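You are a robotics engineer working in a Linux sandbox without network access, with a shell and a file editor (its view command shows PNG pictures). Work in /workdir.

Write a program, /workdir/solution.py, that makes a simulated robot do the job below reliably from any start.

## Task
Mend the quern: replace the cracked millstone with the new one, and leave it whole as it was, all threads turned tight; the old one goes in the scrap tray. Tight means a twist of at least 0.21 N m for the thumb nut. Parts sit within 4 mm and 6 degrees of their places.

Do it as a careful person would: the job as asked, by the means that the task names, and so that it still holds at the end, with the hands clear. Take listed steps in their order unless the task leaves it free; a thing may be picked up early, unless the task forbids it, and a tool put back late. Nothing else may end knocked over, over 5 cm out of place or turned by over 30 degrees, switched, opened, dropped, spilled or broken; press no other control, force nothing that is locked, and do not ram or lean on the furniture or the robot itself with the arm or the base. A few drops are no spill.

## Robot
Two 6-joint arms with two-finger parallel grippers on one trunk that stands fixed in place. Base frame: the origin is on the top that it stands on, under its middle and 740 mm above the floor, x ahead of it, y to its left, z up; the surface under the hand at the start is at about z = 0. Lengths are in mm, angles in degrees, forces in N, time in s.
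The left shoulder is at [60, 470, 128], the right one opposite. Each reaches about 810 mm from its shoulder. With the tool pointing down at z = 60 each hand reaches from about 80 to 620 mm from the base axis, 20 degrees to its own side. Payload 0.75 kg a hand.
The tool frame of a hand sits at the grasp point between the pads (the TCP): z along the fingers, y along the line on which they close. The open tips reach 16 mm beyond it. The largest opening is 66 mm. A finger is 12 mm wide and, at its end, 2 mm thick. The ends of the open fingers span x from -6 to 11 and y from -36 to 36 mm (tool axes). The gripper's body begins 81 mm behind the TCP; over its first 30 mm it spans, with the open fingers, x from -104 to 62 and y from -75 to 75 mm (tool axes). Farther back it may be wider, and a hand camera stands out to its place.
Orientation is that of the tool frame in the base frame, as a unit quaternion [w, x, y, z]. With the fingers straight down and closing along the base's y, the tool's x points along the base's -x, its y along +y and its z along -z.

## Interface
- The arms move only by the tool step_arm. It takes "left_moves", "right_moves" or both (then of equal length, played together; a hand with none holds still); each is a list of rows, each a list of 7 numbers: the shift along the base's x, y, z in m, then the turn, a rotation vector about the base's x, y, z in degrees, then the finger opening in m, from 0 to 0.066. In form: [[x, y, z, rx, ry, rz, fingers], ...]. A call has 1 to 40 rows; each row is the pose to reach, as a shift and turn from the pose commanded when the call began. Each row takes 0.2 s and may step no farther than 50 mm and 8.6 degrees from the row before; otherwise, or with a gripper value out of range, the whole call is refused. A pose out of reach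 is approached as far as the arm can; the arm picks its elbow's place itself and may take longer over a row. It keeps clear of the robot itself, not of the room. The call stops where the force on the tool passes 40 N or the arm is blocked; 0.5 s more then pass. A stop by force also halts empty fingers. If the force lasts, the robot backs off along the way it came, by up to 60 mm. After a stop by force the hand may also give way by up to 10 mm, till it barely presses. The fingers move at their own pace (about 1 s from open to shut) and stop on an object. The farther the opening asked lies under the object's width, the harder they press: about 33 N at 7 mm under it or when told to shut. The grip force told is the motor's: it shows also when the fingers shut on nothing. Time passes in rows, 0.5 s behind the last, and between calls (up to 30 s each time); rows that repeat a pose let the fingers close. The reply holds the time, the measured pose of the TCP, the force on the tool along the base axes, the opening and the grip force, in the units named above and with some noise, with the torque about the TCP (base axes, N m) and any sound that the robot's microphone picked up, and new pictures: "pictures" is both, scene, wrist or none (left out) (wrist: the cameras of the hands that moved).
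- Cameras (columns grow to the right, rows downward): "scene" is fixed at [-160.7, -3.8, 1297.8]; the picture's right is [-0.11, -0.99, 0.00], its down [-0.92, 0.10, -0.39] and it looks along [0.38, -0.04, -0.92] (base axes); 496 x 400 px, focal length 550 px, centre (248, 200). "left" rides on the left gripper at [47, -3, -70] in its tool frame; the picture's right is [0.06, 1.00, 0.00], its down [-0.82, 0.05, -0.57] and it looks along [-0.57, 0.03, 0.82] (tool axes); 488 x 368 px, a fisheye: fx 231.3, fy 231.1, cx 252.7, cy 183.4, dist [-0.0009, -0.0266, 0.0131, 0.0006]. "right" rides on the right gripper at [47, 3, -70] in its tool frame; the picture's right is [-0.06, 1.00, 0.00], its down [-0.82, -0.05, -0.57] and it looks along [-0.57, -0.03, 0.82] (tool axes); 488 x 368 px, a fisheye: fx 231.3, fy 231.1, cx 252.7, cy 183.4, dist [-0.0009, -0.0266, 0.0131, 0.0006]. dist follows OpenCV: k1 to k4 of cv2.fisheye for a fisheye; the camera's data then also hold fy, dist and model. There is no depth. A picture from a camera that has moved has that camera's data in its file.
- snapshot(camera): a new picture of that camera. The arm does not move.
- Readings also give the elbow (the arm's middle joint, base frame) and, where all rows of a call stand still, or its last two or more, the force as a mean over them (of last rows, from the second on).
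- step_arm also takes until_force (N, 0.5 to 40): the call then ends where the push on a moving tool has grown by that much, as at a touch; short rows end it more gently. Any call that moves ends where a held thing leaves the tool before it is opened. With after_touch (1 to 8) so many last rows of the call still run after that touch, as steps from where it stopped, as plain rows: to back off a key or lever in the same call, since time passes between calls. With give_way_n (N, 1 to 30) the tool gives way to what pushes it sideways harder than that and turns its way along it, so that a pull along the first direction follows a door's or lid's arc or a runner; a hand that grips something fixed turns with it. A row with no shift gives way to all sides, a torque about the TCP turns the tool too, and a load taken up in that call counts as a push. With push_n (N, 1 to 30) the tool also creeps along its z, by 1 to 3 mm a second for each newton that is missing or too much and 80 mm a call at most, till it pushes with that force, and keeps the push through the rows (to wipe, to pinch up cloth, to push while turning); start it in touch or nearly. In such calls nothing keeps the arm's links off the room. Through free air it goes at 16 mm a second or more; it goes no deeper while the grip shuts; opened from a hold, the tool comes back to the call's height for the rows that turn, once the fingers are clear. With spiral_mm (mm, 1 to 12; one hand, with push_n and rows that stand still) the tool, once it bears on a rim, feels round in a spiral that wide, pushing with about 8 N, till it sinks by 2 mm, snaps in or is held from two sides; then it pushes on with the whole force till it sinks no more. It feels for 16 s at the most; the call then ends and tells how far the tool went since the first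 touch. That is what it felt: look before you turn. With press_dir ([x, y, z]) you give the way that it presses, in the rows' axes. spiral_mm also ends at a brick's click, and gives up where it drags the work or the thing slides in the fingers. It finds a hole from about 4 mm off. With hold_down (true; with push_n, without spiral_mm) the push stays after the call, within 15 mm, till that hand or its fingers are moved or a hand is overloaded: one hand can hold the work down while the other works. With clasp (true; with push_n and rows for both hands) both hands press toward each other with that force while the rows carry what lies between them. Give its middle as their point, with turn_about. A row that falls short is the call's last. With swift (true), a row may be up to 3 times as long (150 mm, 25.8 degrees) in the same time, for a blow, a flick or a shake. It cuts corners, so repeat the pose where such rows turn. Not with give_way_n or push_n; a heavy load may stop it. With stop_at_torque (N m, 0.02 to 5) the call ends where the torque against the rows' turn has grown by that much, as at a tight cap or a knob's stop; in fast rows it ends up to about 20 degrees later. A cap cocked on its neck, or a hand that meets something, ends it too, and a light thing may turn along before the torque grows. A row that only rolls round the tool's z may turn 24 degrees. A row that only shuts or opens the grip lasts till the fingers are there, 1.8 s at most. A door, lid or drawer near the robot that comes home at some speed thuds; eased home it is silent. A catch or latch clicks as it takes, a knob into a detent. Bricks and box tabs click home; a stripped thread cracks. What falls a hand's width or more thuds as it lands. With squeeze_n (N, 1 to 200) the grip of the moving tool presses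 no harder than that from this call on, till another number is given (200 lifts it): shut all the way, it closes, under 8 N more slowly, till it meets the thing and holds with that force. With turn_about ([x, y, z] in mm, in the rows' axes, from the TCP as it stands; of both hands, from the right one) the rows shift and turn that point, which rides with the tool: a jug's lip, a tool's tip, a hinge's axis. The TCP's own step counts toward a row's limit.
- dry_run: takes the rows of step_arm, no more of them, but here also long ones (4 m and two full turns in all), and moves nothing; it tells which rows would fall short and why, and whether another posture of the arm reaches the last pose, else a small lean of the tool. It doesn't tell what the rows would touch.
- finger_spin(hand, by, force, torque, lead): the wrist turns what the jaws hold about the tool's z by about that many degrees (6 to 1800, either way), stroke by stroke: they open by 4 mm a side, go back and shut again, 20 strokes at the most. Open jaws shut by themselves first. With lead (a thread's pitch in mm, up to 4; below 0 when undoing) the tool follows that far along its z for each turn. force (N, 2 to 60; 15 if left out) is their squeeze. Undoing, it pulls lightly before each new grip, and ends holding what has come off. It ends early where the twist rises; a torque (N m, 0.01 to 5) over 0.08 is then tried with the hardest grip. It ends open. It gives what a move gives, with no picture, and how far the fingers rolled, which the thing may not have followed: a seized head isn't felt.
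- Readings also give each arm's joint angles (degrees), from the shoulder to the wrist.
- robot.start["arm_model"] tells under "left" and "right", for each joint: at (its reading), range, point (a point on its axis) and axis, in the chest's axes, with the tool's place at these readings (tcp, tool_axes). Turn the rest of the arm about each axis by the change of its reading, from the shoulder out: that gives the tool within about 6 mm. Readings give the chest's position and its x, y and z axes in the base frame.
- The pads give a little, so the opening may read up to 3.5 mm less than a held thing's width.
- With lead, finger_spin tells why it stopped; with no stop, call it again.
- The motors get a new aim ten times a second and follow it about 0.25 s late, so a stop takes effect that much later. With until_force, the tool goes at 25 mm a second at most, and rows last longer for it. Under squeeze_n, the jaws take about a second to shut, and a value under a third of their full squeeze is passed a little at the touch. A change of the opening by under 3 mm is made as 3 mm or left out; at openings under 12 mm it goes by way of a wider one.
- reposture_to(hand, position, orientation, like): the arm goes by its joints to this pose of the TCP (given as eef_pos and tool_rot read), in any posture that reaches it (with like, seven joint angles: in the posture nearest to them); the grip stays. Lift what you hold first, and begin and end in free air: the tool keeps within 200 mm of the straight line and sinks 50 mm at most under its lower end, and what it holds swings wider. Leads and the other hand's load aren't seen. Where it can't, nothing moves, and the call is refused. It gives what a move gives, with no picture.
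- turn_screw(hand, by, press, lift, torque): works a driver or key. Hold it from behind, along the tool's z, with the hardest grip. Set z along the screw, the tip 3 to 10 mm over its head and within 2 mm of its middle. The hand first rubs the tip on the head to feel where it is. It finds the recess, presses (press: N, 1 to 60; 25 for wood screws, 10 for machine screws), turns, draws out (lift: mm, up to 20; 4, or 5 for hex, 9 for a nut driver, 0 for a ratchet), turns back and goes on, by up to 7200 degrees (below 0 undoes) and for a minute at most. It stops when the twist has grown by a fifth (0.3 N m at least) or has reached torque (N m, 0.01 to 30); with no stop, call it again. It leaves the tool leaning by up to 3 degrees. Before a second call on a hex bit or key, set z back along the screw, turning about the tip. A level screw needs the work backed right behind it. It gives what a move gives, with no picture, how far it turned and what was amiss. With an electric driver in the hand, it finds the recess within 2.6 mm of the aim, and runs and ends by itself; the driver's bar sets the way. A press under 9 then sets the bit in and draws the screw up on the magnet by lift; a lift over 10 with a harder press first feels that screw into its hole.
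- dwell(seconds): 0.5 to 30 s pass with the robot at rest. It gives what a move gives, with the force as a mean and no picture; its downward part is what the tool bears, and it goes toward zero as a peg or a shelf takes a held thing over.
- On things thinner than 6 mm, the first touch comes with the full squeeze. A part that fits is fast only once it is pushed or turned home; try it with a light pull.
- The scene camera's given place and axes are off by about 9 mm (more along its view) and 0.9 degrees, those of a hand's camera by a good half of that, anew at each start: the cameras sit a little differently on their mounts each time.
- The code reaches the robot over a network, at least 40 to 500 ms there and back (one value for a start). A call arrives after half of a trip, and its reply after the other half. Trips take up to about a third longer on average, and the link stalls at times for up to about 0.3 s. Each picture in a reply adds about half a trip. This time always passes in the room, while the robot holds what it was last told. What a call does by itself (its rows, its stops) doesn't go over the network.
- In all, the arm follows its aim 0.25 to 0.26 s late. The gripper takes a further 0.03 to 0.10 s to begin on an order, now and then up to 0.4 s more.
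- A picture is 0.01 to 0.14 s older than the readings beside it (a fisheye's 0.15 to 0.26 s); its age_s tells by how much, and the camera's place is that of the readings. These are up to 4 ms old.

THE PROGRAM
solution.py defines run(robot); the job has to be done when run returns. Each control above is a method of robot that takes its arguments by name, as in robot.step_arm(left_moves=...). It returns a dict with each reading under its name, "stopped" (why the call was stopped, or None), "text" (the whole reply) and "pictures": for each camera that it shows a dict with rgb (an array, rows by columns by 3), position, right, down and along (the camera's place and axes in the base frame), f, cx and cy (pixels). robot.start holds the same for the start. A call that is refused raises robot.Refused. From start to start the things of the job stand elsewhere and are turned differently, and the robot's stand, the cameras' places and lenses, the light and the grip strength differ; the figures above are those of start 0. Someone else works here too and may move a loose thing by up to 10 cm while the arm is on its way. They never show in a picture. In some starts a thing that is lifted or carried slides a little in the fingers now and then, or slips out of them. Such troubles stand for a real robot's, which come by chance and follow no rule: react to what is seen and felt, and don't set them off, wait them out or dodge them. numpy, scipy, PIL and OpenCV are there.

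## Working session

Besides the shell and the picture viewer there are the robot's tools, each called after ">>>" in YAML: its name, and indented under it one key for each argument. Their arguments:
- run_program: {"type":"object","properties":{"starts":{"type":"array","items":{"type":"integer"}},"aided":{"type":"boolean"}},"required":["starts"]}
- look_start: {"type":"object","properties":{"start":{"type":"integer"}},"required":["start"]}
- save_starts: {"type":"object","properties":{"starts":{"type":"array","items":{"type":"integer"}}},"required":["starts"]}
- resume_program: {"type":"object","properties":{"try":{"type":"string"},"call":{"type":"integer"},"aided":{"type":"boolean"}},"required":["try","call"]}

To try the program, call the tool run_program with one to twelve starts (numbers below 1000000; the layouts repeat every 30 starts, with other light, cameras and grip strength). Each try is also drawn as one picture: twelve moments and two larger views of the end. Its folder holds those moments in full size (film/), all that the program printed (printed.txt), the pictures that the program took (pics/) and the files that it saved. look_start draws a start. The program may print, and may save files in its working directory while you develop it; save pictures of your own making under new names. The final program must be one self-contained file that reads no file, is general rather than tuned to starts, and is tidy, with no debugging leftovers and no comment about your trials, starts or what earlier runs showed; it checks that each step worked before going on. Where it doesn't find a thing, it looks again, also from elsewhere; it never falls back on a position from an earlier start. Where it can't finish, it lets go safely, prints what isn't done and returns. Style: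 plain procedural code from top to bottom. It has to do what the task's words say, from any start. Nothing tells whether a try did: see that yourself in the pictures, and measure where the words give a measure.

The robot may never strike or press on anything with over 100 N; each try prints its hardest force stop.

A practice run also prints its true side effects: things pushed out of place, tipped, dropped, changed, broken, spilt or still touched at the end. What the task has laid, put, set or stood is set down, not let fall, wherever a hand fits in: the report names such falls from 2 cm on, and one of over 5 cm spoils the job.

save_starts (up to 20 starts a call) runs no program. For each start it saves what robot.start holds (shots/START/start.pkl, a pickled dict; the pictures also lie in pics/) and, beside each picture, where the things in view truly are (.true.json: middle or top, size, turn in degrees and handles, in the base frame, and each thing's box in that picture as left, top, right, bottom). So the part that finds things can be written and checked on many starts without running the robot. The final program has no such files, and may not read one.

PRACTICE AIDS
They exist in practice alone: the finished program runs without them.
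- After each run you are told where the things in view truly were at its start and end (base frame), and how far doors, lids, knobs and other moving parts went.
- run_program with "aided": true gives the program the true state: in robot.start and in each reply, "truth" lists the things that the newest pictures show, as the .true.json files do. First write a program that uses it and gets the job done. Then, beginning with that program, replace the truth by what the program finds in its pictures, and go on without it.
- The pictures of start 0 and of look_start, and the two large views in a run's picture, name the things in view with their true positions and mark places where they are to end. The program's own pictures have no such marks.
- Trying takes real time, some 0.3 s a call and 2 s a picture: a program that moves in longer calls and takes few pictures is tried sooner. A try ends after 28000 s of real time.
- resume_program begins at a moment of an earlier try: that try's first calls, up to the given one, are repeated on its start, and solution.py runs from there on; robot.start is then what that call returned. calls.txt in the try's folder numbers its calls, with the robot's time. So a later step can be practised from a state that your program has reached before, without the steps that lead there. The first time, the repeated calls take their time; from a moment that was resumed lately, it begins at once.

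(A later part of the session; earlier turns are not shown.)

```bash
cd /workdir; ls; wc -l src/*.py hx.py; cat build.sh; cat lg.sh; cat hx.py
```

```text
__pycache__
an1.py
an2.py
build.sh
cal.py
core.py
dev.py
dims.py
errmodel.py
fitall.py
geo.py
hx.py
lg.sh
model.pkl
mont.py
p1.py
pics
runs
shots
solution.py
src
start0
t1.py
t10.py
t11.py
t12.py
t13.py
t2.py
t3.py
t4.py
t5.py
t6.py
t7.py
t8.py
t9.py
v
vis.py
vw.py
   56 src/a_head.py
  146 src/b_pose.py
  158 src/c_motion.py
  258 src/d_vision.py
  105 src/e_calib.py
  128 src/f_parts.py
  386 src/g_hands.py
  157 src/h_job.py
   92 hx.py
 1486 total
cd /workdir; cat $(ls src/[a-y]_*.py) > core.py
#!/bin/sh
# lg.sh run from to
awk -v a=${2:-0} -v b=${3:-99999} '/^[0-9]/{n=$1} n>=a&&n<=b' /workdir/runs/$1/log.txt | grep -v '^[0-9]* dwell\|^[0-9]* snapshot' | sed 's/step_arm //; s/ t=[0-9.]* //; s/ T=\[[^,]*,[^,]*,\([^]]*\)\]/ Tz=\1/; s/squeeze_n=200//; s/  */ /g' | cut -c1-${4:-260}
"""dev harness: logging proxy, checkpoints, truth comparison"""
import sys, pickle, time, copy, os
sys.path.insert(0, '/workdir')
import numpy as np
import core
from core import *
np.set_printoptions(precision=1, suppress=True, linewidth=200)
class Proxy:
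    def __init__(s, robot):
        s.r = robot; s.start = robot.start; s.Refused = robot.Refused; s.n = 0; s.log = []; s.T = {}; s.f = open('log.txt', 'w'); s.last = robot.start; s.t0 = time.time(); s.cpu = time.process_time()
        s.note(robot.start)
    def note(s, r):
        for t in r.get('truth') or []: s.T[t['name']] = t
    def __getattr__(s, name):
        def f(**kw):
            r = getattr(s.r, name)(**kw); s.n += 1; s.note(r)
            if 'time' in r: s.last = r
            s.log.append((s.n, name, kw, dict(r)))
            h = 'left' if 'left_moves' in kw or kw.get('hand') == 'left' else 'right' if 'right_moves' in kw or kw.get('hand') == 'right' else None
            line = f"{s.n} {name} t={r.get('time')} " + ' '.join(f'{k}={v}' for k, v in kw.items() if not k.endswith('_moves') and k not in ('pictures', 'position', 'orientation'))
            if h:
                a = copy.copy(S.arms[h]); read_arm(a, r)
                line += f" {h[0]} rows={len(kw.get(h+'_moves', []))} at={a.at[:3,3]} tilt={gap(a.at, spin(yaw_of(a.at)+180)@DOWN)[3:5]} j7={a.q[5]:.1f} F={r[h+'_wrist_force']} T={r[h+'_torque']} w={r[h+'_grip_width']}/{r[h+'_grip_force']}"
            if r.get('stopped'): line += ' STOPPED ' + r['stopped']
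            for l in r['text'].split('\n'):
                k = l.split(':')[0]
                if not (k.startswith(('time', 'chest', 'left_', 'right_', 'taken', 'stopped')) or 'joints allow' in k): line += ' # ' + l
            print(line, file=s.f, flush=True)
            return r
        return f
def log(*a):
    print('   ', *a, file=S.robot.f, flush=True)
def say(*a):
    print(*a); log(*a)
def tr(*names):
    for n in names:
        t = S.robot.T.get(n)
        if t: log('truth', n, t['centre'], 'yaw', t['yaw'], 'tilt', t['tilt'])
def save(name):
    d = {k: v for k, v in S.__dict__.items() if k != 'robot'}
    pickle.dump((S.robot.n, d), open(f'ck_{name}.pkl', 'wb')); say('CHECKPOINT', name, S.robot.n)
def load(robot, path):
    n, d = pickle.load(open('/workdir/runs/' + path, 'rb')); S.__dict__.update(d); S.robot = Proxy(robot); S.robot.n = n
def finish():
    pickle.dump((S.robot.start, S.robot.log), open('log.pkl', 'wb'))
    say('calls', S.robot.n, 'real', round(time.time() - S.robot.t0), 'cpu', round(time.process_time() - S.robot.cpu))
def show(T): return f"{T[:3,3]} yaw {yaw_of(T):.1f} tilt {tilt_of(T):.1f}"
def draw(view, items, scale=3):
    im = cv2.resize(view.rgb[:, :, ::-1].copy(), None, fx=scale, fy=scale, interpolation=cv2.INTER_CUBIC).clip(0,255)
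    im = (255*(im/255.)**0.7).astype(np.uint8)
    m=cv2.resize(view.clear,None,fx=scale,fy=scale,interpolation=cv2.INTER_NEAREST)
    cv2.drawContours(im,cv2.findContours(m,cv2.RETR_LIST,cv2.CHAIN_APPROX_NONE)[0],-1,(255,0,255),1)
    for px, col in items:
        for x, y in px:
            if abs(x) < 2000 and abs(y) < 2000: cv2.circle(im, (int(round((x+.5)*scale-.5)), int(round((y+.5)*scale-.5))), 1, col, -1)
    return im
core.log = log; core.show = show; core.say = say; core.tr = tr; core.save = save
VIEWS = []
_photo = core.photo
def photo(arm=None):
    v = _photo(arm); v.n = S.robot.n; v.state = {p.name: (None if p.at is None else p.at.copy(), p.mounted) for p in S.parts}; v.tool = None if arm is None else arm.at.copy()
    VIEWS.append(v); return v
core.photo = photo
_finish = finish
def finish():
    pickle.dump([copy.copy(v) for v in VIEWS], open('views.pkl', 'wb')); _finish()

def reload_parts():
    old = {p.name: p for p in S.parts}; make_parts()
    for p in S.parts: p.at, p.mounted = old[p.name].at, old[p.name].mounted
    for a in S.arms.values():
        if a.load is not None: a.load = [p for p in S.parts if p.name == a.load.name][0]
_observe = core.observe
def observe(view, part, *a, **k):
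    r = _observe(view, part, *a, **k); view.after = {p.name: (None if p.at is None else p.at.copy(), p.mounted) for p in S.parts}; return r
core.observe = observe

ALL = ('quern base', 'millstone', 'cracked millstone', 'quern crank', 'thumb nut', 'scrap tray')
def devrun(robot, ck=None, first=0, before=None):
    try:
        if ck:
            load(robot, ck); reload_parts()
            if before: before()
        else:
            prepare(Proxy(robot)); log([(a.offsets, a.mount[:3, 3]) for a in S.arms.values()], show(S.base.at)); tr(*ALL); save('0')
        for k, (name, action) in enumerate(STEPS):
            if k >= first:
                action(); tr(*ALL); save(str(k + 1))
        say('mended')
        let_go()
    finally:
        finish()
```

```bash
cd /workdir; cat src/a_head.py src/b_pose.py src/c_motion.py
```

```text
"""Mend the quern: nut and crank off, cracked stone to the tray, new stone on, crank and nut back.

Each arm first calibrates itself on pictures of the quern. Parts are found by fitting their
outlines to the pictures. Lengths are in mm, angles in degrees, poses are 4 x 4 matrices.
"""
from types import SimpleNamespace

import cv2
import numpy as np
from scipy.optimize import least_squares

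HANDS = ("left", "right")
OPEN, JAWS, NUT_JAWS = 66.0, 52.0, 44.0      # finger openings: widest, round a part, round the mounted nut
STROKE = 160.0                 # the wrist rolls this far to either side
SEATED, TIGHT = 0.15, 0.36     # N m: the twist that ends a stroke, and the one that the nut is given
TIP = 16.0                     # the fingers reach this far beyond the TCP
BOARD_Z = 11.0
SLIDE = 28                     # pixels that an outline is slid in a search
DOWN = np.diag([-1.0, 1.0, -1.0, 1.0])

# Solids in a part's own frame, whose origin is the middle of its underside:
# ("box", x0, x1, y0, y1, z0, z1), ("rod", x, y, radius, z0, z1) and ("tube" or "lip", inner, outer, z0, z1).
# A "spot" (given like a rod) is a round hole in a face, a "slot" (given like a box) a square one.
BASE = [("box", -78, 78, -78, 78, 0, 26.1), ("tube", 59, 63.3, 26.1, 47), ("lip", 56.1, 64.9, 45, 53.7),
        ("rod", 0, 0, 45.9, 26.1, 54), ("rod", 0, 0, 5, 54, 125.5)]
STONE = [("rod", 0, 0, 45, 0, 23), ("rod", 0, 0, 13, 23, 48.8), ("box", -8, 8, -8, 8, 48.8, 56.8),
         ("spot", 17.3, 10, 3.5, 23.2, 23.2), ("spot", -17.3, 10, 3.5, 23.2, 23.2), ("spot", 0, -20, 3.5, 23.2, 23.2)]
CRANK = [("box", -14.8, 14.8, -14.8, 14.8, 0, 9.1), ("slot", -8.2, 8.2, -8.2, 8.2, 9.1, 9.1),
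         ("box", -63, 84.6, -7.8, 7.8, 0, 8), ("rod", -63.3, 0, 18.5, 0, 14.3), ("rod", 75.3, 0, 9.7, 24, 44.1)]
NUT = [("rod", 0, 0, 14.9, 2.5, 12.4), ("spot", 0, 0, 5.2, 12.6, 12.6)]
TRAY = [("box", -67.5, 67.5, -67.5, 67.5, 0, 22)]
STONE_SEAT, CRANK_SEAT, NUT_SEAT, SPINDLE_TOP = 54.0, 103.2, 112.2, 127.0     # heights over the base's underside

# A finger, as x, y (outward from its pad) and z in the tool frame: its end and the corners of its hull.
FINGER_END = [(8, 0, 16), (-2, 0, 16)]
FINGER_HULL = [(9, 0, 16), (-2.5, 0, 16), (9, 2, 16), (-16, 0, -70), (22, 0, -70), (22, 45, -55), (22, 34, -36)]
CAMERA_HULL = [(x, y, -55) for x in (35, 70) for y in (-20, 20)]

SLACK = np.array([0.25, 1.6, 0.3, 0.1, 0.1, 0.4])    # friction band of each joint
SAG = np.array([0.0, 0.1, -0.45, 0.0, 0.0, 0.0])     # bend of each joint at 300 mm of lever

# Calibration views: lean, roll, swing round the quern and distance.
VIEWPOINTS = [(0, 0, 0, 170), (0, 80, 0, 0), (0, 160, 0, 0), (32, 150, 0, 0), (30, 50, 35, 0), (38, 0, 0, 170),
              (30, -50, -35, 0), (0, -150, 0, 0), (0, -70, 0, 0), (10, 0, 0, 0)]

S = SimpleNamespace()                                # what is known in this run


class Stuck(Exception):
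    """A step that could not be done."""


class Slipped(Exception):
    """The held part has left the fingers."""


# ---------------------------------------------------------------- poses and kinematics

def pose(shift=(0, 0, 0), turn=(0, 0, 0)):
    T = np.eye(4)
    T[:3, :3] = cv2.Rodrigues(np.radians(np.array(turn, float)))[0]
    T[:3, 3] = shift
    return T


def step(v):
    return pose(v[:3], v[3:])


def up(z):
    return pose((0, 0, z))


def spin(angle):
    return pose(turn=(0, 0, angle))


def inv(T):
    return np.linalg.inv(T)


def put(T, points):
    return np.asarray(points, float) @ T[:3, :3].T + T[:3, 3]


def rotvec(R):
    v = np.array([R[2, 1] - R[1, 2], R[0, 2] - R[2, 0], R[1, 0] - R[0, 1]]) / 2
    sine, cosine = np.linalg.norm(v), (R[0, 0] + R[1, 1] + R[2, 2] - 1) / 2
    if cosine < -0.9:
        return np.degrees(cv2.Rodrigues(R[:3, :3].copy())[0].ravel())
    return np.degrees(v * (np.arctan2(sine, cosine) / sine if sine > 1e-9 else 1.0))


def gap(A, B):
    """Shift and turn, in the outer frame, that take pose B to pose A."""
    return np.r_[A[:3, 3] - B[:3, 3], rotvec(A[:3, :3] @ B[:3, :3].T)]


def moved(T, v):
    M = pose(turn=v[3:]) @ T
    M[:3, 3] = T[:3, 3] + v[:3]
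    return M


def wrap(angle, period=360.0):
    return (angle + period / 2) % period - period / 2


def yaw_of(T):
    return np.degrees(np.arctan2(T[1, 0], T[0, 0]))


def tilt_of(T):
    return np.degrees(np.arccos(np.clip(T[2, 2], -1, 1)))


def apart(A, B):
    return np.hypot(*(A[:2, 3] - B[:2, 3]))


def forward(arm, q):
    """Tool pose and Jacobian (per degree) at the joint angles q."""
    T, axes, points = np.eye(4), [], []
    for axis, point, angle in zip(arm.axes, arm.points, q - arm.zero):
        axes.append(T[:3, :3] @ axis)
        points.append(put(T, point))
        joint = pose(turn=axis * angle)
        joint[:3, 3] = point - joint[:3, :3] @ point
        T = T @ joint
    T = T @ arm.tool
    return T, np.c_[np.radians(np.cross(axes, T[:3, 3] - np.array(points))), axes].T


def inverse(arm, T, q):
    """Joint angles near q for the tool pose T, or None."""
    for _ in range(40):
        now, J = forward(arm, q)
        change = np.linalg.solve(J.T @ J + 1e-4 * np.eye(6), J.T @ gap(T, now))
        q = q + change * min(1.0, 25.0 / (abs(change).max() + 1e-9))
        if abs(change).max() < 1e-3:
            return q if np.linalg.norm(gap(T, now)) < 0.1 else None
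    return None


def bend(arm, q):
    return SAG * forward(arm, q)[1][2] / np.radians(300.0)


def true_pose(arm, q):
    return forward(arm, q + arm.offsets + bend(arm, q))[0]


def joints_for(arm, T):
    """Joint readings at which the tool truly is at T, or None if that is out of comfortable reach."""
    side = np.sign(arm.points[0][1])
    q = np.array([-side * heading(arm, T), 10.0, 90.0, 0.0, 70.0, 0.0])
    q = inverse(arm, T, q)
    if q is None:
        return None
    q = wrap(q - arm.offsets - bend(arm, q))
    margin = np.array([3, 5, 13, 3, 3, 3])
    return q if ((q > arm.limits[:, 0] + margin) & (q < arm.limits[:, 1] - margin)).all() else None


def heading(arm, T):
    d = T[:2, 3] - arm.points[0][:2]
    return np.degrees(np.arctan2(d[1], d[0]))


def aim(arm, point, lean=0.0, roll=0.0):
    """Tool pose at a point: fingers down, leaning away from the shoulder, camera on the shoulder's side."""
    at = pose(point)
    return at @ spin(heading(arm, at)) @ pose(turn=(0, -lean, 0)) @ spin(roll) @ DOWN


def make_arm(hand, start):
    model, used = start["arm_model"][hand], [0, 1, 3, 4, 5, 6]
    chest = np.array(start["chest position"])
    tool = pose(np.array(model["tcp"]) + chest, rotvec(np.array(model["tool_axes"]).T))
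    axes = np.array(model["axis"])[used]
    arm = SimpleNamespace(name=hand, tool=tool, axes=axes / np.linalg.norm(axes, axis=1, keepdims=True),
                          points=np.array(model["point"])[used] + chest, zero=np.array(model["at"])[used],
                          limits=np.array(model["range"])[used], offsets=np.zeros(6), slack=SLACK / 2,
                          fingers=OPEN, load=None, held=None)
    read_arm(arm, start)
    arm.command = arm.q
    arm.mount = inv(arm.read) @ camera_pose(start["pictures"][hand])
    return arm


def read_arm(arm, reply):
    w, *v = np.array(reply[arm.name + "_tool_rot"], float)
    size = np.linalg.norm(v)
    arm.read = pose(reply[arm.name + "_eef_pos"], np.array(v) / size * 2 * np.degrees(np.arctan2(size, w)))
    rough = np.delete(reply[arm.name + "_joint angles"], 2)
    fine = inverse(arm, arm.read, rough)
    arm.q = rough if fine is None else fine
    arm.at = true_pose(arm, arm.q)
    arm.width = reply[arm.name + "_grip_width"]
    arm.force, arm.twist = reply[arm.name + "_wrist_force"], reply[arm.name + "_torque"][2]


# ---------------------------------------------------------------- motion

def call(control, **arguments):
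    reply = getattr(S.robot, control)(**arguments)
    for arm in S.arms.values():
        read_arm(arm, reply)
        if arm.load is not None:
            arm.load.at = arm.at @ arm.held
    return reply


def lead(arm):
    """How far the command leads the joints, friction aside."""
    return arm.command - arm.q - arm.slack


def send(arm, goals, start=None, offset=None, **options):
    """Plays joint goals, one a row, and takes up each joint's friction ahead of its move.

    The command leads the goals by offset; if none is given, by as much as it leads the joints now."""
    last = arm.q if start is None else start
    origin, rows = forward(arm, arm.command)[0], []
    offset = lead(arm) + arm.q - last if offset is None else offset
    for q in goals:
        arm.slack = np.clip(arm.slack + 8 * (q - last), 0, SLACK)
        arm.command, last = q + offset + arm.slack, q
        change = gap(forward(arm, arm.command)[0], origin)
        rows.append([*map(float, change / [1000, 1000, 1000, 1, 1, 1]), arm.fingers / 1000])
    reply = call("step_arm", **{arm.name + "_moves": rows}, pictures="none", **options)
    if reply["stopped"] or "out of reach" in reply["text"] or "push_n" in options:
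        arm.command = arm.q + offset + arm.slack
    arm.slack = np.clip(arm.slack + last - arm.q, 0, SLACK)
    return reply


def path(arm, start, end, pace):
    """Joint goals that take the tool along a straight line, easing in at the end."""
    a, b = true_pose(arm, start)[:3, 3], true_pose(arm, end)[:3, 3]
    count, goals = int(np.linalg.norm(b - a) / pace) + 1, [start]
    for f in np.r_[np.arange(1, count), count - 0.3, count] / count:
        q = start + f * (end - start)
        straight = inverse(arm, pose(a + f * (b - a) - true_pose(arm, q)[:3, 3]) @ forward(arm, q)[0], q)
        q = q if straight is None or abs(straight - q).max() > 25 else straight
        change = forward(arm, q)[1] * (q - goals[-1])
        pieces = max(np.linalg.norm(change[:3].sum(1)) / 32, np.linalg.norm(change[3:].sum(1)) / 6,
                     abs(q - goals[-1]).max() / 6)
        goals += list(np.linspace(goals[-1], q, int(pieces) + 2)[1:])
    return goals[1:]


def glide(arm, T, pace=25.0, **options):
    """Moves the tool straight to T. Returns the last reply."""
    end, start = joints_for(arm, T), arm.q
    if end is None:
        raise Stuck(f"the {arm.name} arm does not reach {np.round(T[:3, 3])}")
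    goals = path(arm, start, end, pace)
    for k in range(0, len(goals), 20):
        reply = send(arm, goals[k:k + 20], start, **options)
        start = goals[k:k + 20][-1]
        if reply["stopped"]:
            break
    if arm.load is not None:
        check_load(arm)
    return reply


def settle(arm, T, across=0.6, along=1.0, tries=8):
    """Creeps to T, sparing the sticky shoulder and elbow where it can. Tells whether it got there."""
    weight = 1 / np.array([across, across, along, 0.7, 0.7, 0.7])
    for left in range(tries, -1, -1):
        error = gap(T, arm.at) * weight
        if max(np.hypot(*error[:2]), abs(error[2]), np.hypot(*error[3:5]), abs(error[5])) < 1:
            return True
        if left:
            J, options = forward(arm, arm.q)[1] * weight[:, None], []
            for moving in ([1, 1, 1, 1, 1, 1], [1, 0, 1, 1, 1, 1], [1, 1, 0, 1, 1, 1], [1, 0, 0, 1, 1, 1]):
                change = np.linalg.lstsq(J * moving, error, rcond=None)[0]
                options.append((np.sum((error - J @ change) ** 2) + 0.3 * (moving[1] + moving[2]), change))
            change = 0.85 * min(options, key=lambda option: option[0])[1]
            count = 2 + int(np.linalg.norm(gap(T, arm.at)) / 5)
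            send(arm, [arm.q + change * k / count for k in range(1, count + 1)])
    return False


def roll(arm, angle, pace=20.0, **options):
    """Turns the wrist alone; a positive angle is counter-clockwise from above."""
    turn = angle * np.sign(forward(arm, arm.q)[1][5, 5]) * np.eye(6)[5]
    calls = int(abs(angle) / 170) + 1
    for _ in range(calls):
        count = int(abs(angle) / calls / pace) + 1
        reply = send(arm, [arm.q + turn * k / count / calls for k in range(1, count + 1)], **options)
        if reply["stopped"]:
            break
    return reply


def rolled(arm):
    """How far the wrist stands from its middle, counter-clockwise from above."""
    return arm.q[5] * np.sign(forward(arm, arm.q)[1][5, 5])


def grip(arm, opening, squeeze=200):
    """Opens or shuts the fingers where the hand stands. Returns their width."""
    arm.fingers = opening
    send(arm, [arm.q] * 2, squeeze_n=squeeze)
    return arm.width


def photo(arm=None):
    """A new view from a hand's camera, or from the scene camera."""
    call("dwell", seconds=0.5)
    camera = arm.name if arm else "scene"
    return make_view(S.robot.snapshot(camera=camera)["pictures"][camera], arm)


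def leaned(arm, T):
    """The pose T, leaning away from the shoulder as far as the arm needs to reach it."""
    axis = spin(heading(arm, T))[:3, 1]
    for lean in range(0, 40, 3):
        if joints_for(arm, up(5) @ moved(T, np.r_[0, 0, 0, -lean * axis])) is not None:
            return moved(T, np.r_[0, 0, 0, -lean * axis])
    return T


def travel(arm, T, pace=28.0):
    """Takes the tool, and what it holds, to T over whatever stands between."""
    line = np.linspace(arm.at[:2, 3], T[:2, 3], 30)
    if np.linalg.norm(line[0] - line[-1]) > 12:
        near = np.linalg.norm(line - S.base.at[:2, 3], axis=1).min() < 170
        top = BOARD_Z + (65 if not near else CRANK_SEAT + 49 if S.crank.mounted else SPINDLE_TOP)
        height = top + 14 + (TIP if arm.load is None else arm.load.hang)
        for via in (arm.at, T):
            if via[2, 3] < height - 3:
                glide(arm, leaned(arm, up(height - via[2, 3]) @ via), pace)
    glide(arm, T, pace if T[2, 3] > arm.at[2, 3] - 20 else 15)


def rest_pose(arm):
    return aim(arm, (290, 440 * np.sign(arm.points[0][1]), 250))


def withdraw(arm):
    """Takes a hand up and out to its side, clear of the work and of the scene camera's view."""
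    if apart(arm.at, rest_pose(arm)) > 40:
        if arm.at[2, 3] < 200:
            glide(arm, leaned(arm, up(205 - arm.at[2, 3]) @ arm.at))
        glide(arm, rest_pose(arm), 32)


def align_command(arm):
    """Sets the arm's commanded pose anew, so that the program knows it exactly."""
    T = forward(arm, arm.command)[0]
    turn = np.radians(rotvec(T[:3, :3]))
    half = np.linalg.norm(turn) / 2
    call("reposture_to", hand=arm.name, position=T[:3, 3].tolist(),
         orientation=[float(np.cos(half)), *(np.sin(half) / 2 / half * turn).tolist()])
```

```bash
cd /workdir; cat src/d_vision.py src/e_calib.py src/f_parts.py
```

```text
# ---------------------------------------------------------------- cameras and outlines

def camera_pose(picture):
    return pose(picture["position"], rotvec(np.array([picture["right"], picture["down"], picture["along"]]).T))


def project(lens, P):
    """Pixels of points given in the camera's frame."""
    r = np.hypot(P[..., 0], P[..., 1]) + 1e-9
    if lens.get("model") == "fisheye":
        angle = np.arctan2(r, P[..., 2])
        scale = angle * np.polyval([*lens["dist"][::-1], 1.0], angle ** 2) / r
    else:
        scale = 1 / np.maximum(P[..., 2], 1.0)
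    return P[..., :2] * scale[..., None] * [lens["f"], lens.get("fy", lens["f"])] + [lens["cx"], lens["cy"]]


def ray(lens, pixel):
    v = (np.asarray(pixel, float) - [lens["cx"], lens["cy"]]) / [lens["f"], lens.get("fy", lens["f"])]
    r = np.hypot(v[..., 0], v[..., 1]) + 1e-9
    angle = np.arctan(r)
    if lens.get("model") == "fisheye":
        for _ in range(8):
            angle = r / np.polyval([*lens["dist"][::-1], 1.0], angle ** 2)
    return np.concatenate([v * (np.sin(angle) / r)[..., None], np.cos(angle)[..., None]], -1)


def make_view(picture, arm=None):
    """A picture with its camera's pose, a colour-stressed copy and the mask of its usable pixels."""
    rgb = np.asarray(picture["rgb"], np.float32)
    grey = rgb.mean(2, keepdims=True)
    view = SimpleNamespace(lens=picture, rgb=rgb, vivid=cv2.GaussianBlur(2 * rgb - grey, (0, 0), 0.7), arm=arm,
                           clear=np.zeros(rgb.shape[:2], np.uint8))
    view.clear[3:-3, 3:-3] = 1
    if arm is None:
        view.at = S.scene_fix @ camera_pose(picture)
        return view
    view.q, view.at = arm.q, arm.at @ arm.mount
    rows, columns = np.indices(view.clear.shape)
    view.clear[np.hypot(columns - picture["cx"], rows - picture["cy"]) > 238] = 0
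    for side in (-1, 1):
        P = put(inv(arm.mount), (np.array(FINGER_HULL, float) + [0, arm.width / 2, 0]) * [1, side, 1])
        ring = P[cv2.convexHull(np.float32(P[:, :2] / P[:, 2:]), returnPoints=False).ravel()]
        border = np.int32(project(picture, np.linspace(ring, np.roll(ring, -1, 0), 12, axis=1).reshape(-1, 3)))
        cv2.fillPoly(view.clear, [border], 0)
        cv2.polylines(view.clear, [border], True, 0, 7)
    return view


def usable(view, pixels):
    p = np.round(pixels).astype(int)
    return view.clear[p[..., 1].clip(0, view.clear.shape[0] - 1), p[..., 0].clip(0, view.clear.shape[1] - 1)] > 0


def circle(x, y, radius, z, count):
    a = np.arange(count) * 2 * np.pi / count
    return np.c_[x + radius * np.cos(a), y + radius * np.sin(a), np.full(count, z)], np.c_[-np.sin(a), np.cos(a), 0 * a]


def segment(a, b, count):
    a, b = np.array(a, float), np.array(b, float)
    return a + (b - a) * (np.arange(count)[:, None] + 0.5) / count, np.tile((b - a) / np.linalg.norm(b - a), (count, 1))


def edges(solid, eye):
    """Points and directions along the edges and silhouettes of a solid."""
    kind, z0, z1 = solid[0], solid[-2], solid[-1]
    if kind in ("box", "slot"):
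        x0, x1, y0, y1 = solid[1:5]
        corners, found = [(x0, y0), (x1, y0), (x1, y1), (x0, y1)], []
        for a, b in zip(corners, corners[1:] + corners[:1]):
            count = 3 + 5 * round(np.hypot(a[0] - b[0], a[1] - b[1]) / 20)
            found.append(segment((*a, z1), (*b, z1), count))
            if kind == "box":
                found += [segment((*a, z0), (*b, z0), count), segment((*a, z0), (*a, z1), 3)]
        return found
    if kind == "lip":
        P, along = circle(0, 0, (solid[1] + solid[2]) / 2, (z0 + z1) / 2, 60)
        out = np.cross(along, P - eye)
        out *= (solid[2] - solid[1]) / 2 / np.linalg.norm(out, axis=1, keepdims=True)
        return [(P + out, along), (P - out, along)]
    if kind == "spot":
        return [circle(*solid[1:5], 12)]
    x, y, radius = solid[1:4] if kind == "rod" else (0, 0, solid[2])
    found = [circle(x, y, radius, z, 60 if radius > 25 else 28) for z in ((z0, z1) if kind == "rod" else (z0,))]
    for side in (-1, 1):
        a = np.arctan2(eye[1] - y, eye[0] - x) + side * np.arccos(min(1, radius / np.hypot(eye[0] - x, eye[1] - y)))
        rim = x + radius * np.cos(a), y + radius * np.sin(a)
        found.append(segment((*rim, z0), (*rim, z1), 6))
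    return found


def between(start, d, low, high):
    d = np.where(abs(d) < 1e-9, 1e-9, d)
    return np.minimum((low - start) / d, (high - start) / d), np.maximum((low - start) / d, (high - start) / d)


def within(start, d, radius):
    a, b = (d[:, :2] ** 2).sum(1) + 1e-12, d[:, :2] @ start[:2]
    square = b * b - a * (start[:2] @ start[:2] - radius ** 2)
    root = np.sqrt(np.maximum(square, 0))
    return np.where(square > 0, (-b - root) / a, 9), np.where(square > 0, (-b + root) / a, 9)


def hidden(solids, eye, P):
    """Which points lie behind one of the solids, seen from the eye."""
    d, hit = P - eye, np.zeros(len(P), bool)
    for solid in solids:
        kind = solid[0]
        skin = 1.5 if kind == "lip" else 0.3
        spans = [between(eye[2], d[:, 2], solid[-2] + skin, solid[-1] - skin)]
        if kind == "box":
            spans += [between(eye[k], d[:, k], solid[1 + 2 * k] + skin, solid[2 + 2 * k] - skin) for k in (0, 1)]
        elif kind == "rod":
            spans.append(within(eye - [solid[1], solid[2], 0], d, solid[3] - skin))
        elif kind in ("spot", "slot"):
            continue
        else:
            spans.append(within(eye, d, solid[2] - skin))
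        enter, leave = np.max(spans, 0)[0].clip(0), np.min(spans, 0)[1].clip(None, 1)
        through = enter < leave
        if kind in ("tube", "lip"):
            hole = within(eye, d, solid[1] + skin)
            through &= (enter < hole[0]) | (leave > hole[1])
        hit |= through
    return hit


def outline(view, solids, T, others=()):
    """Visible edge points of a part at the pose T: in the part's frame, as pixels, and their normals."""
    to_camera = inv(view.at) @ T
    eye = inv(to_camera)[:3, 3]
    found = [edge for solid in solids for edge in edges(solid, eye)]
    P, along = np.vstack([e[0] for e in found]), np.vstack([e[1] for e in found])
    seen = ~hidden(solids, eye, P)
    for other, place in others:
        seen &= ~hidden(other, put(inv(place) @ T, eye), put(inv(place) @ T, P))
    return (P[seen], *pixels_and_normals(view.lens, to_camera, P[seen], along[seen]))


def pixels_and_normals(lens, to_camera, P, along):
    pixels = project(lens, put(to_camera, P))
    tangent = project(lens, put(to_camera, P + 0.1 * along)) - pixels
    return pixels, tangent[:, ::-1] * [-1, 1] / (np.linalg.norm(tangent, axis=1, keepdims=True) + 1e-12)


def nearest_edges(image, pixels, normals, reach):
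    """For each pixel the picture's edge along its normal, and how much that edge counts (0 to 1)."""
    s = np.arange(-reach - 1.5, reach + 1.51, 0.5)
    line = pixels[:, None] + normals[:, None] * s[None, :, None]
    aside = (normals[:, ::-1] * [-1, 1])[:, None]
    colour = sum(cv2.remap(image, np.float32(line + k * aside), None, cv2.INTER_LINEAR, borderMode=cv2.BORDER_REPLICATE)
                 for k in (-1.2, 0, 1.2)) / 3
    slope = np.linalg.norm(colour[:, 4:] - colour[:, :-4], axis=2) / np.sqrt(colour[:, 2:-2].mean(2).clip(0) + 15)
    before, here, after, s = slope[:, :-2], slope[:, 1:-1], slope[:, 2:], s[3:-3]
    score = ((here >= before) & (here > after)) * np.minimum(here, 3 + 0.2 * here) * np.exp(-0.85 * (s / reach) ** 2)
    pick = np.arange(len(pixels)), score.argmax(1)
    bow = np.minimum(before[pick] - 2 * here[pick] + after[pick], -1e-6)
    offset = s[pick[1]] + np.clip(0.25 * (before[pick] - after[pick]) / bow, -0.5, 0.5)
    return pixels + normals * offset[:, None], (score[pick] > 0) * np.clip((here[pick] - 0.5) / 1.5, 0, 1)


def match(view, solids, T, reach, others=()):
    """Pairs a part's visible edge points with edges in the picture."""
    P, pixels, normals = outline(view, solids, T, others)
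    keep = usable(view, pixels)
    if not keep.any():
        return P[keep], pixels[keep], normals[keep], np.zeros(0)
    found, weight = nearest_edges(view.vivid, pixels[keep], normals[keep], reach)
    return P[keep], found, normals[keep], weight


def misfit(lens, to_camera, pairs):
    P, found, normals, _ = pairs
    return ((project(lens, put(to_camera, P)) - found) * normals).sum(1)


def refine(views, solids, T, spread, others=(), prior=None, reaches=(8, 6, 4, 3, 3, 2, 2)):
    """Fits a part's pose to the views. spread: how far each of its six values may be from the prior's.

    Returns the pose and the share of its visible outline that the pictures confirm."""
    prior, stiffness = T if prior is None else prior, 4 / np.array(spread, float) ** 2
    for reach in reaches:
        pairs = [match(view, solids, T, reach, others) for view in views]
        weight = np.concatenate([p[3] for p in pairs])
        if len(weight) < 8:
            return T, 0.0
        for _ in range(3):
            errors = [np.concatenate([misfit(view.lens, inv(view.at) @ T @ step(v), p) for view, p in zip(views, pairs)])
                      for v in np.vstack([np.zeros(6), 1e-3 * np.eye(6)])]
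            error, J = errors[0], (np.array(errors[1:]) - errors[0]).T / 1e-3
            w = weight / (1 + (4 * error / reach) ** 2)
            drift = gap(inv(prior) @ T, np.eye(4))
            T = T @ step(-np.linalg.solve(J.T @ (J * w[:, None]) + np.diag(stiffness),
                                          J.T @ (w * error) + stiffness * drift))
    return T, np.mean((abs(error) < 0.9) * np.minimum(1, 3 * weight))


def likeness(view, part):
    """How well each pixel has the part's colour (0 to 1)."""
    logs = np.log(cv2.GaussianBlur(view.rgb, (0, 0), 1) + 6)
    return np.exp(-0.5 * (((logs[..., ::2] - logs[..., 1:2] - part.tint[0]) / part.tint[1]) ** 2).sum(2))


def painted(view, part, T):
    """How well the part's marks have its colour, if it is at T."""
    pixels = project(view.lens, put(inv(view.at) @ T, part.marks))
    column, row = np.round(pixels[usable(view, pixels)]).astype(int).T
    return np.percentile(likeness(view, part)[row, column], 65) if len(row) else 0.0


def evidence(view, part):
    """Padded maps: how strong the picture's edges are in eight directions, and the part's colour."""
    image = cv2.GaussianBlur(view.vivid, (0, 0), 1)
    scale = 4 * np.sqrt(image.mean(2).clip(0) + 15)
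    gx, gy, maps = cv2.Sobel(image, cv2.CV_32F, 1, 0), cv2.Sobel(image, cv2.CV_32F, 0, 1), []
    for a in np.arange(8) * np.pi / 8:
        across, along = gx * np.cos(a) + gy * np.sin(a), gy * np.cos(a) - gx * np.sin(a)
        maps.append(np.clip((np.linalg.norm(across, axis=2) - np.linalg.norm(along, axis=2)) / scale, 0, 1.5))
    maps = [np.where(view.clear > 0, m, 0.15).astype(np.float32) for m in maps + [likeness(view, part)]]
    return [np.pad(cv2.GaussianBlur(m, (0, 0), 1.5), 2 * SLIDE + 1, constant_values=0.15) for m in maps]


def slide(view, maps, part, T):
    """Slides the part's outline over the picture. Returns the best score and the pose there."""
    def mean(layers, pixels):
        corners = np.round(pixels).astype(int).clip(-SLIDE, np.array(view.clear.shape[::-1]) + SLIDE) + SLIDE + 1
        return sum(maps[k][v:v + 2 * SLIDE + 1:2, u:u + 2 * SLIDE + 1:2] for k, (u, v) in zip(layers, corners)) / len(pixels)

    P, pixels, normals = outline(view, part.solids, T)
    marks = project(view.lens, put(inv(view.at) @ T, part.marks))
    directions = np.round(np.arctan2(normals[:, 1], normals[:, 0]) / np.pi * 8).astype(int) % 8
    score = mean(directions, pixels) * (0.3 + mean([8] * len(marks), marks))
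    row, column = np.unravel_index(score.argmax(), score.shape)
    middle, eye = put(T, P.mean(0)), view.at[:3, 3]
    sight = view.at[:3, :3] @ ray(view.lens, project(view.lens, put(inv(view.at), middle)) + 2 * np.array([column, row]) - SLIDE)
    if sight[2] > -0.15:
        return 0.0, T
    return score.max(), pose(eye + sight * (middle[2] - eye[2]) / sight[2] - middle) @ T


def search(view, part, guesses, spread, others=()):
    """The best fit of a part near any of the guesses: its pose and how sure it is (0 to 1)."""
    maps, hits = evidence(view, part), [(0, T) for T in guesses]
    for keep in (16, 5):
        hits = sorted((slide(view, maps, part, T) for _, T in hits), key=lambda hit: -hit[0])[:keep]
    fits = [refine([view], part.solids, T, spread, others) for _, T in hits]
    return max(((T, share * min(1, 2.5 * painted(view, part, T))) for T, share in fits), key=lambda fit: fit[1])


def around(view, part, centre, radius):
    """Upright guesses that cover a square round a point, at all turns of the part."""
    spacing = 1.6 * SLIDE * np.linalg.norm(view.at[:3, 3] - centre) / view.lens["f"]
    offsets = spacing * np.arange(-int(radius / spacing + 0.5), int(radius / spacing + 0.5) + 1)
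    return [pose(centre + np.array([x, y, 0]), (0, 0, yaw)) for x in offsets for y in offsets
            for yaw in np.arange(0, part.period, 15)]


# ---------------------------------------------------------------- self-calibration

def finger_pairs(arm, views, mount, reach):
    """Pairs the ends of the open fingers with edges in a blend of the views, where only they stand still."""
    blend = cv2.GaussianBlur(np.float32(np.percentile([view.rgb for view in views], 70, axis=0)), (0, 0), 0.7)
    found = [segment(*(np.array(FINGER_END) + [0, OPEN / 2, 0]) * [1, side, 1], 30) for side in (-1, 1)]
    P, along = np.vstack([e[0][3:-3] for e in found]), np.vstack([e[1][3:-3] for e in found])
    pixels, normals = pixels_and_normals(views[0].lens, inv(mount), P, along)
    edge, weight = nearest_edges(blend, pixels, normals, reach)
    return P, edge, normals, weight


def adjust(views, fits):
    """Finds the joint offsets and camera mounts of both arms and the quern's pose that explain the views.

    fits holds for each view the quern's pose in that camera's frame."""
    arms = list(S.arms.values())
    mounts, quern = [arm.mount for arm in arms], S.base.at
    bends = [bend(view.arm, view.q) for view in views]
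    spread = np.r_[np.tile([1.5, 1.5, 1.5, 3, 3, 6, 6, 6, 6, 0.5, 0.5, 0.5], 2), 50, 50, 20]

    def unpack(x):
        placed = [step(x[12 * k + 6:12 * k + 12]) @ mount for k, mount in enumerate(mounts)]
        base = quern @ pose((x[24], x[25], 0), (0, 0, x[26]))
        eyes = [forward(view.arm, view.q + x[12 * k:12 * k + 6] + sag)[0] @ placed[k]
                for view, sag in zip(views, bends) for k in [HANDS.index(view.arm.name)]]
        return placed, base, eyes

    def pose_errors(x):
        _, base, eyes = unpack(x)
        errors = [gap(eye @ fit @ up(80), base @ up(80)) * [1, 1, 1, 2, 2, 2] for eye, fit in zip(eyes, fits)]
        return np.r_[np.ravel(errors), x / spread]

    def edge_errors(x):
        placed, base, eyes = unpack(x)
        errors = [misfit(view.lens, inv(eye) @ base, p) * p[3] for view, eye, p in zip(views, eyes, pairs)]
        errors += [misfit(own[0].lens, inv(mount), p) * p[3] for own, mount, p in zip(by_arm, placed, tips)]
        return np.concatenate(errors + [x / spread])

    x = least_squares(pose_errors, np.zeros(27), loss="soft_l1", max_nfev=12).x
    by_arm = [[view for view in views if view.arm is arm] for arm in arms]
    for reach in (6, 4, 2, 2):
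        placed, base, eyes = unpack(x)
        for view, eye in zip(views, eyes):
            view.at = eye
        pairs = [match(view, S.whole.solids, base, reach) for view in views]
        tips = [finger_pairs(arm, own, mount, reach + 1) for arm, own, mount in zip(arms, by_arm, placed)]
        x = least_squares(edge_errors, x, loss="cauchy", f_scale=reach / 3, max_nfev=4).x
    placed, S.base.at, eyes = unpack(x)
    for k, arm in enumerate(arms):
        arm.offsets, arm.mount = x[12 * k:12 * k + 6], placed[k]
        arm.at = true_pose(arm, arm.q)
    for view, eye in zip(views, eyes):
        view.at = eye
    return [np.mean((abs(misfit(view.lens, inv(view.at) @ S.base.at, p)) < 1) & (p[3] > 0.2)) for view, p in zip(views, pairs)]


def viewpoint(arm, target, lean, roll, swing, distance):
    """A tool pose that points at the target from a distance, leaning at least so much."""
    for lean in np.arange(lean, 50, 3):
        T = pose(target) @ spin(swing) @ pose(-target) @ aim(arm, target, lean, roll)
        T = T @ up(-max(distance, (220 - target[2]) / -T[2, 2]))
        if joints_for(arm, T) is not None:
            return T
    return None


def find_quern():
    """The whole quern's rough pose in the scene camera's picture, and that view."""
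    for _ in range(3):
        view = photo()
        guesses = around(view, S.whole, np.array([300, 0, BOARD_Z]), 190)
        T, sure = search(view, S.whole, guesses, [30, 30, 0.1, 0.1, 0.1, 10])
        if sure > 0.45:
            return T, view
    raise Stuck("the quern was not found")


def calibrate():
    """Looks at the quern from all round with each hand, and finds where the hands and the quern truly are."""
    for _ in range(3):
        S.base.at, overview = find_quern()
        rough, views, fits = S.base.at, [], []
        guesses = [rough @ pose((x, y, z), (0, 0, yaw)) for x in (-28, 0, 28) for y in (-28, 0, 28)
                   for z in (-14, 0, 14) for yaw in (-7, 0, 7)]
        for arm in S.arms.values():
            for angles in VIEWPOINTS:
                T = viewpoint(arm, put(rough, (0, 0, 90)), *angles)
                if T is None:
                    continue
                glide(arm, T, 35)
                view = photo(arm)
                fit, sure = search(view, S.whole, guesses, [20, 20, 20, 6, 6, 8])
                if sure > 0.3:
                    views.append(view)
                    fits.append(inv(view.at) @ fit)
            withdraw(arm)
        if min(sum(view.arm is arm for view in views) for arm in S.arms.values()) >= 6:
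            shares = adjust(views, fits)
            if np.sort(shares)[1] > 0.45:
                S.scene_fix = pose(S.base.at[:3, 3] - rough[:3, 3]) @ S.scene_fix
                return views, shares
    raise Stuck("the hands could not be calibrated on the quern")


# ---------------------------------------------------------------- the parts

def make_part(name, solids, marks, tint, period, **handling):
    """marks: points that show its colour; tint: mean and spread of log red/green and log blue/green.

    It is held at the height anchor on its axis by the tool's point pad, across its width, and then hangs
    so far below the TCP. Going onto the spindle, it may catch and should rest so high over its seat."""
    return SimpleNamespace(name=name, solids=solids, marks=np.array(marks, float), tint=np.array(tint),
                           period=period, at=None, mounted=False, **handling)


def stacked(*layers):
    """The solids of parts that sit on one axis, each at its height."""
    return [(*solid[:-2], solid[-2] + z, solid[-1] + z) for solids, z in layers for solid in solids]


def make_parts():
    red, face = [(1.25, -0.6), (0.4, 0.7)], circle(0, 0, 34, 23, 12)[0]
    bar = np.array([(-70, 0, 14), (-63, 9, 14), (-63, -9, 14), (-55, 0, 14), (-30, 0, 7), (30, 0, 7), (48, 0, 7)])
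    stone = dict(anchor=37, pad=(3, 0, 6), width=26, hang=48, squeeze=200, spare=15, wobble=4,
                 seat=STONE_SEAT, catch=SPINDLE_TOP - STONE_SEAT, rest=0)
    S.base = make_part("quern base", BASE, circle(0, 0, 72, 26, 12)[0], [(0.6, -0.9), (0.3, 0.5)], 90)
    S.old = make_part("cracked millstone", STONE, face, [(0.2, -0.65), (0.2, 0.3)], 120, **stone)
    S.new = make_part("new millstone", STONE, face, [(-0.02, 0.0), (0.12, 0.15)], 120, **stone)
    S.crank = make_part("crank", CRANK, bar, red, 360, anchor=18.5, pad=(2.5, 0, 0), width=30, hang=26, squeeze=200,
                        spare=10, wobble=2, seat=CRANK_SEAT, catch=8, rest=0)
    S.nut = make_part("thumb nut", NUT, circle(0, 0, 9.5, 12.5, 8)[0], [(0.28, -1.3), (0.2, 0.7)], 15,
                      anchor=20, pad=(0.8, 0, 0), width=30, hang=21, squeeze=20, spare=0, wobble=0.6,
                      seat=NUT_SEAT, catch=SPINDLE_TOP - NUT_SEAT, rest=8.3)
    S.tray = make_part("scrap tray", TRAY, circle(0, 0, 54, 4, 12)[0], [(0.02, -0.08), (0.12, 0.15)], 90, wobble=0.3)
    whole = stacked((BASE, 0), (STONE, STONE_SEAT), (CRANK, CRANK_SEAT), (NUT, NUT_SEAT))
    S.whole = make_part("quern", whole, bar + [0, 0, CRANK_SEAT], red, 360)
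    S.parts = [S.base, S.old, S.new, S.crank, S.nut, S.tray]


def screens(part):
    """The other parts, which may hide some of this one."""
    return [(p.solids, p.at) for p in S.parts if p is not part and p is not S.tray and p.at is not None]


def track_quern(view, anywhere=True):
    """Follows the quern, which slides easily, with all that sits on it. Tells whether it was seen."""
    T, sure = refine([view], BASE, S.base.at, [4, 4, 2, 0.2, 0.2, 3], screens(S.base))
    log("quern seen %.2f" % sure, show(T))
    if sure < 0.55 and anywhere:
        guesses = around(view, S.base, S.base.at[:3, 3], 100)
        T, sure = max((T, sure), search(view, S.base, guesses, [8, 8, 2, 0.2, 0.2, 8]), key=lambda fit: fit[1])
    if sure < 0.4:
        return False
    T = pose(T[:3, 3], (0, 0, yaw_of(S.base.at) + wrap(yaw_of(T) - yaw_of(S.base.at), 90)))
    for part in S.parts:
        if part.mounted:
            part.at = T @ inv(S.base.at) @ part.at
    S.base.at = T
    return True


def observe(view, part, spread, radius=0.0, guesses=()):
    """Updates a part's pose from a view; if need be, it searches that far round and near the guesses."""
    T, share = refine([view], part.solids, part.at, spread, screens(part))
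    best = T, share * min(1, 2.5 * painted(view, part, T))
    if best[1] < 0.65:
        guesses = [part.at, *guesses] + (around(view, part, part.at[:3, 3], radius) if radius else [])
        best = max(best, search(view, part, guesses, spread, screens(part)), key=lambda fit: fit[1])
    log(part.name, "seen %.2f" % best[1], show(best[0]), "change", gap(best[0], part.at))
    if best[1] > 0.45:
        part.at = best[0]
    return best[1] > 0.45


def turn_stone(view, stone):
    """Finds how a stone is turned, from its three feed holes and its square."""
    def score(T):
        P, found, normals, weight = pairs = match(view, STONE[2:], T, 3, screens(stone) + [(STONE[:2], T)])
        return np.sum(weight * np.exp(-(misfit(view.lens, inv(view.at) @ T, pairs) / 1.5) ** 2) - 0.3)

    best = max((stone.at @ spin(angle) for angle in range(0, 360, 4)), key=score)
    fits = [refine([view], STONE, best @ spin(angle), [1, 1, 1, 1, 1, 5], screens(stone), reaches=(4, 3, 2, 2))[0]
            for angle in (0, 120, 240)]
    log("stone turn", [(round(yaw_of(T)), round(score(T), 1)) for T in fits])
    stone.at = max(fits, key=score)


def overview():
    """A view from the scene camera, with the hands out of the way."""
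    for arm in S.arms.values():
        withdraw(arm)
    return photo()


def spot(view, part):
    """Finds a loose part anywhere in the scene camera's view."""
    guesses = [T for T in around(view, part, np.array([260, 0, BOARD_Z]), 450) if -20 < T[0, 3] < 540]
    T, sure = search(view, part, guesses, [30, 30, 0.1, 0.1, 0.1, 10])
    log(part.name, "spotted %.2f" % sure, show(T))
    if sure > 0.35:
        part.at = T
    return sure > 0.35


def free_places(view, arm):
    """A free place on the board for the crank and one for the nut, within the arm's reach."""
    x, y = np.meshgrid(np.arange(80.0, 520, 4), np.arange(-460.0, 460, 4), indexing="ij")
    P = np.stack([x, y, 0 * x + BOARD_Z], -1)
    pixels = project(view.lens, put(inv(view.at), P))
    colour = cv2.remap(cv2.GaussianBlur(view.rgb, (0, 0), 1), np.float32(pixels), None, cv2.INTER_LINEAR)
    blue = np.log((colour[..., 2] + 4) / (colour[..., 0] + 4))
    distance = np.linalg.norm(P - S.base.at[:3, 3], axis=2)
    board = np.percentile(blue[abs(distance - 125) < 10], 70)
    free = cv2.morphologyEx(np.uint8(blue > board - 0.2), cv2.MORPH_CLOSE, np.ones((2, 2)))
    room = 4 * cv2.distanceTransform(np.pad(free, 1), cv2.DIST_L2, 5)[1:-1, 1:-1]
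    reach = np.linalg.norm(P[..., :2] - arm.points[0][:2], axis=2)
    cost = 0.02 * distance + 0.5 * (175 - distance).clip(0) + (reach - 500).clip(0) + (200 - reach).clip(0) + (x - 440).clip(0)
    options = []
    for yaw in np.arange(0, 180, 15):
        along = spin(yaw)[:2, 0] / 4
        fit = np.min([np.roll(room, np.round(k * along).astype(int), (0, 1)) - margin
                      for k, margin in ((-65, 20), (-30, 15), (0, 28), (30, 15), (65, 20))], 0).clip(None, 25) - cost
        for index in np.argsort(-fit, None)[:200:20]:
            crank = pose(P.reshape(-1, 3)[index], (0, 0, yaw))
            local = put(inv(crank), P)
            beside = np.hypot((abs(local[..., 0]) - 65).clip(0), local[..., 1]) - 20
            nut = (np.minimum(room, beside) - 20).clip(None, 25) - cost
            options.append((min(fit.flat[index], nut.max()) + 0.1 * (fit.flat[index] + nut.max()), crank,
                            pose(P.reshape(-1, 3)[nut.argmax()])))
    return max(options, key=lambda option: option[0])[1:]
```

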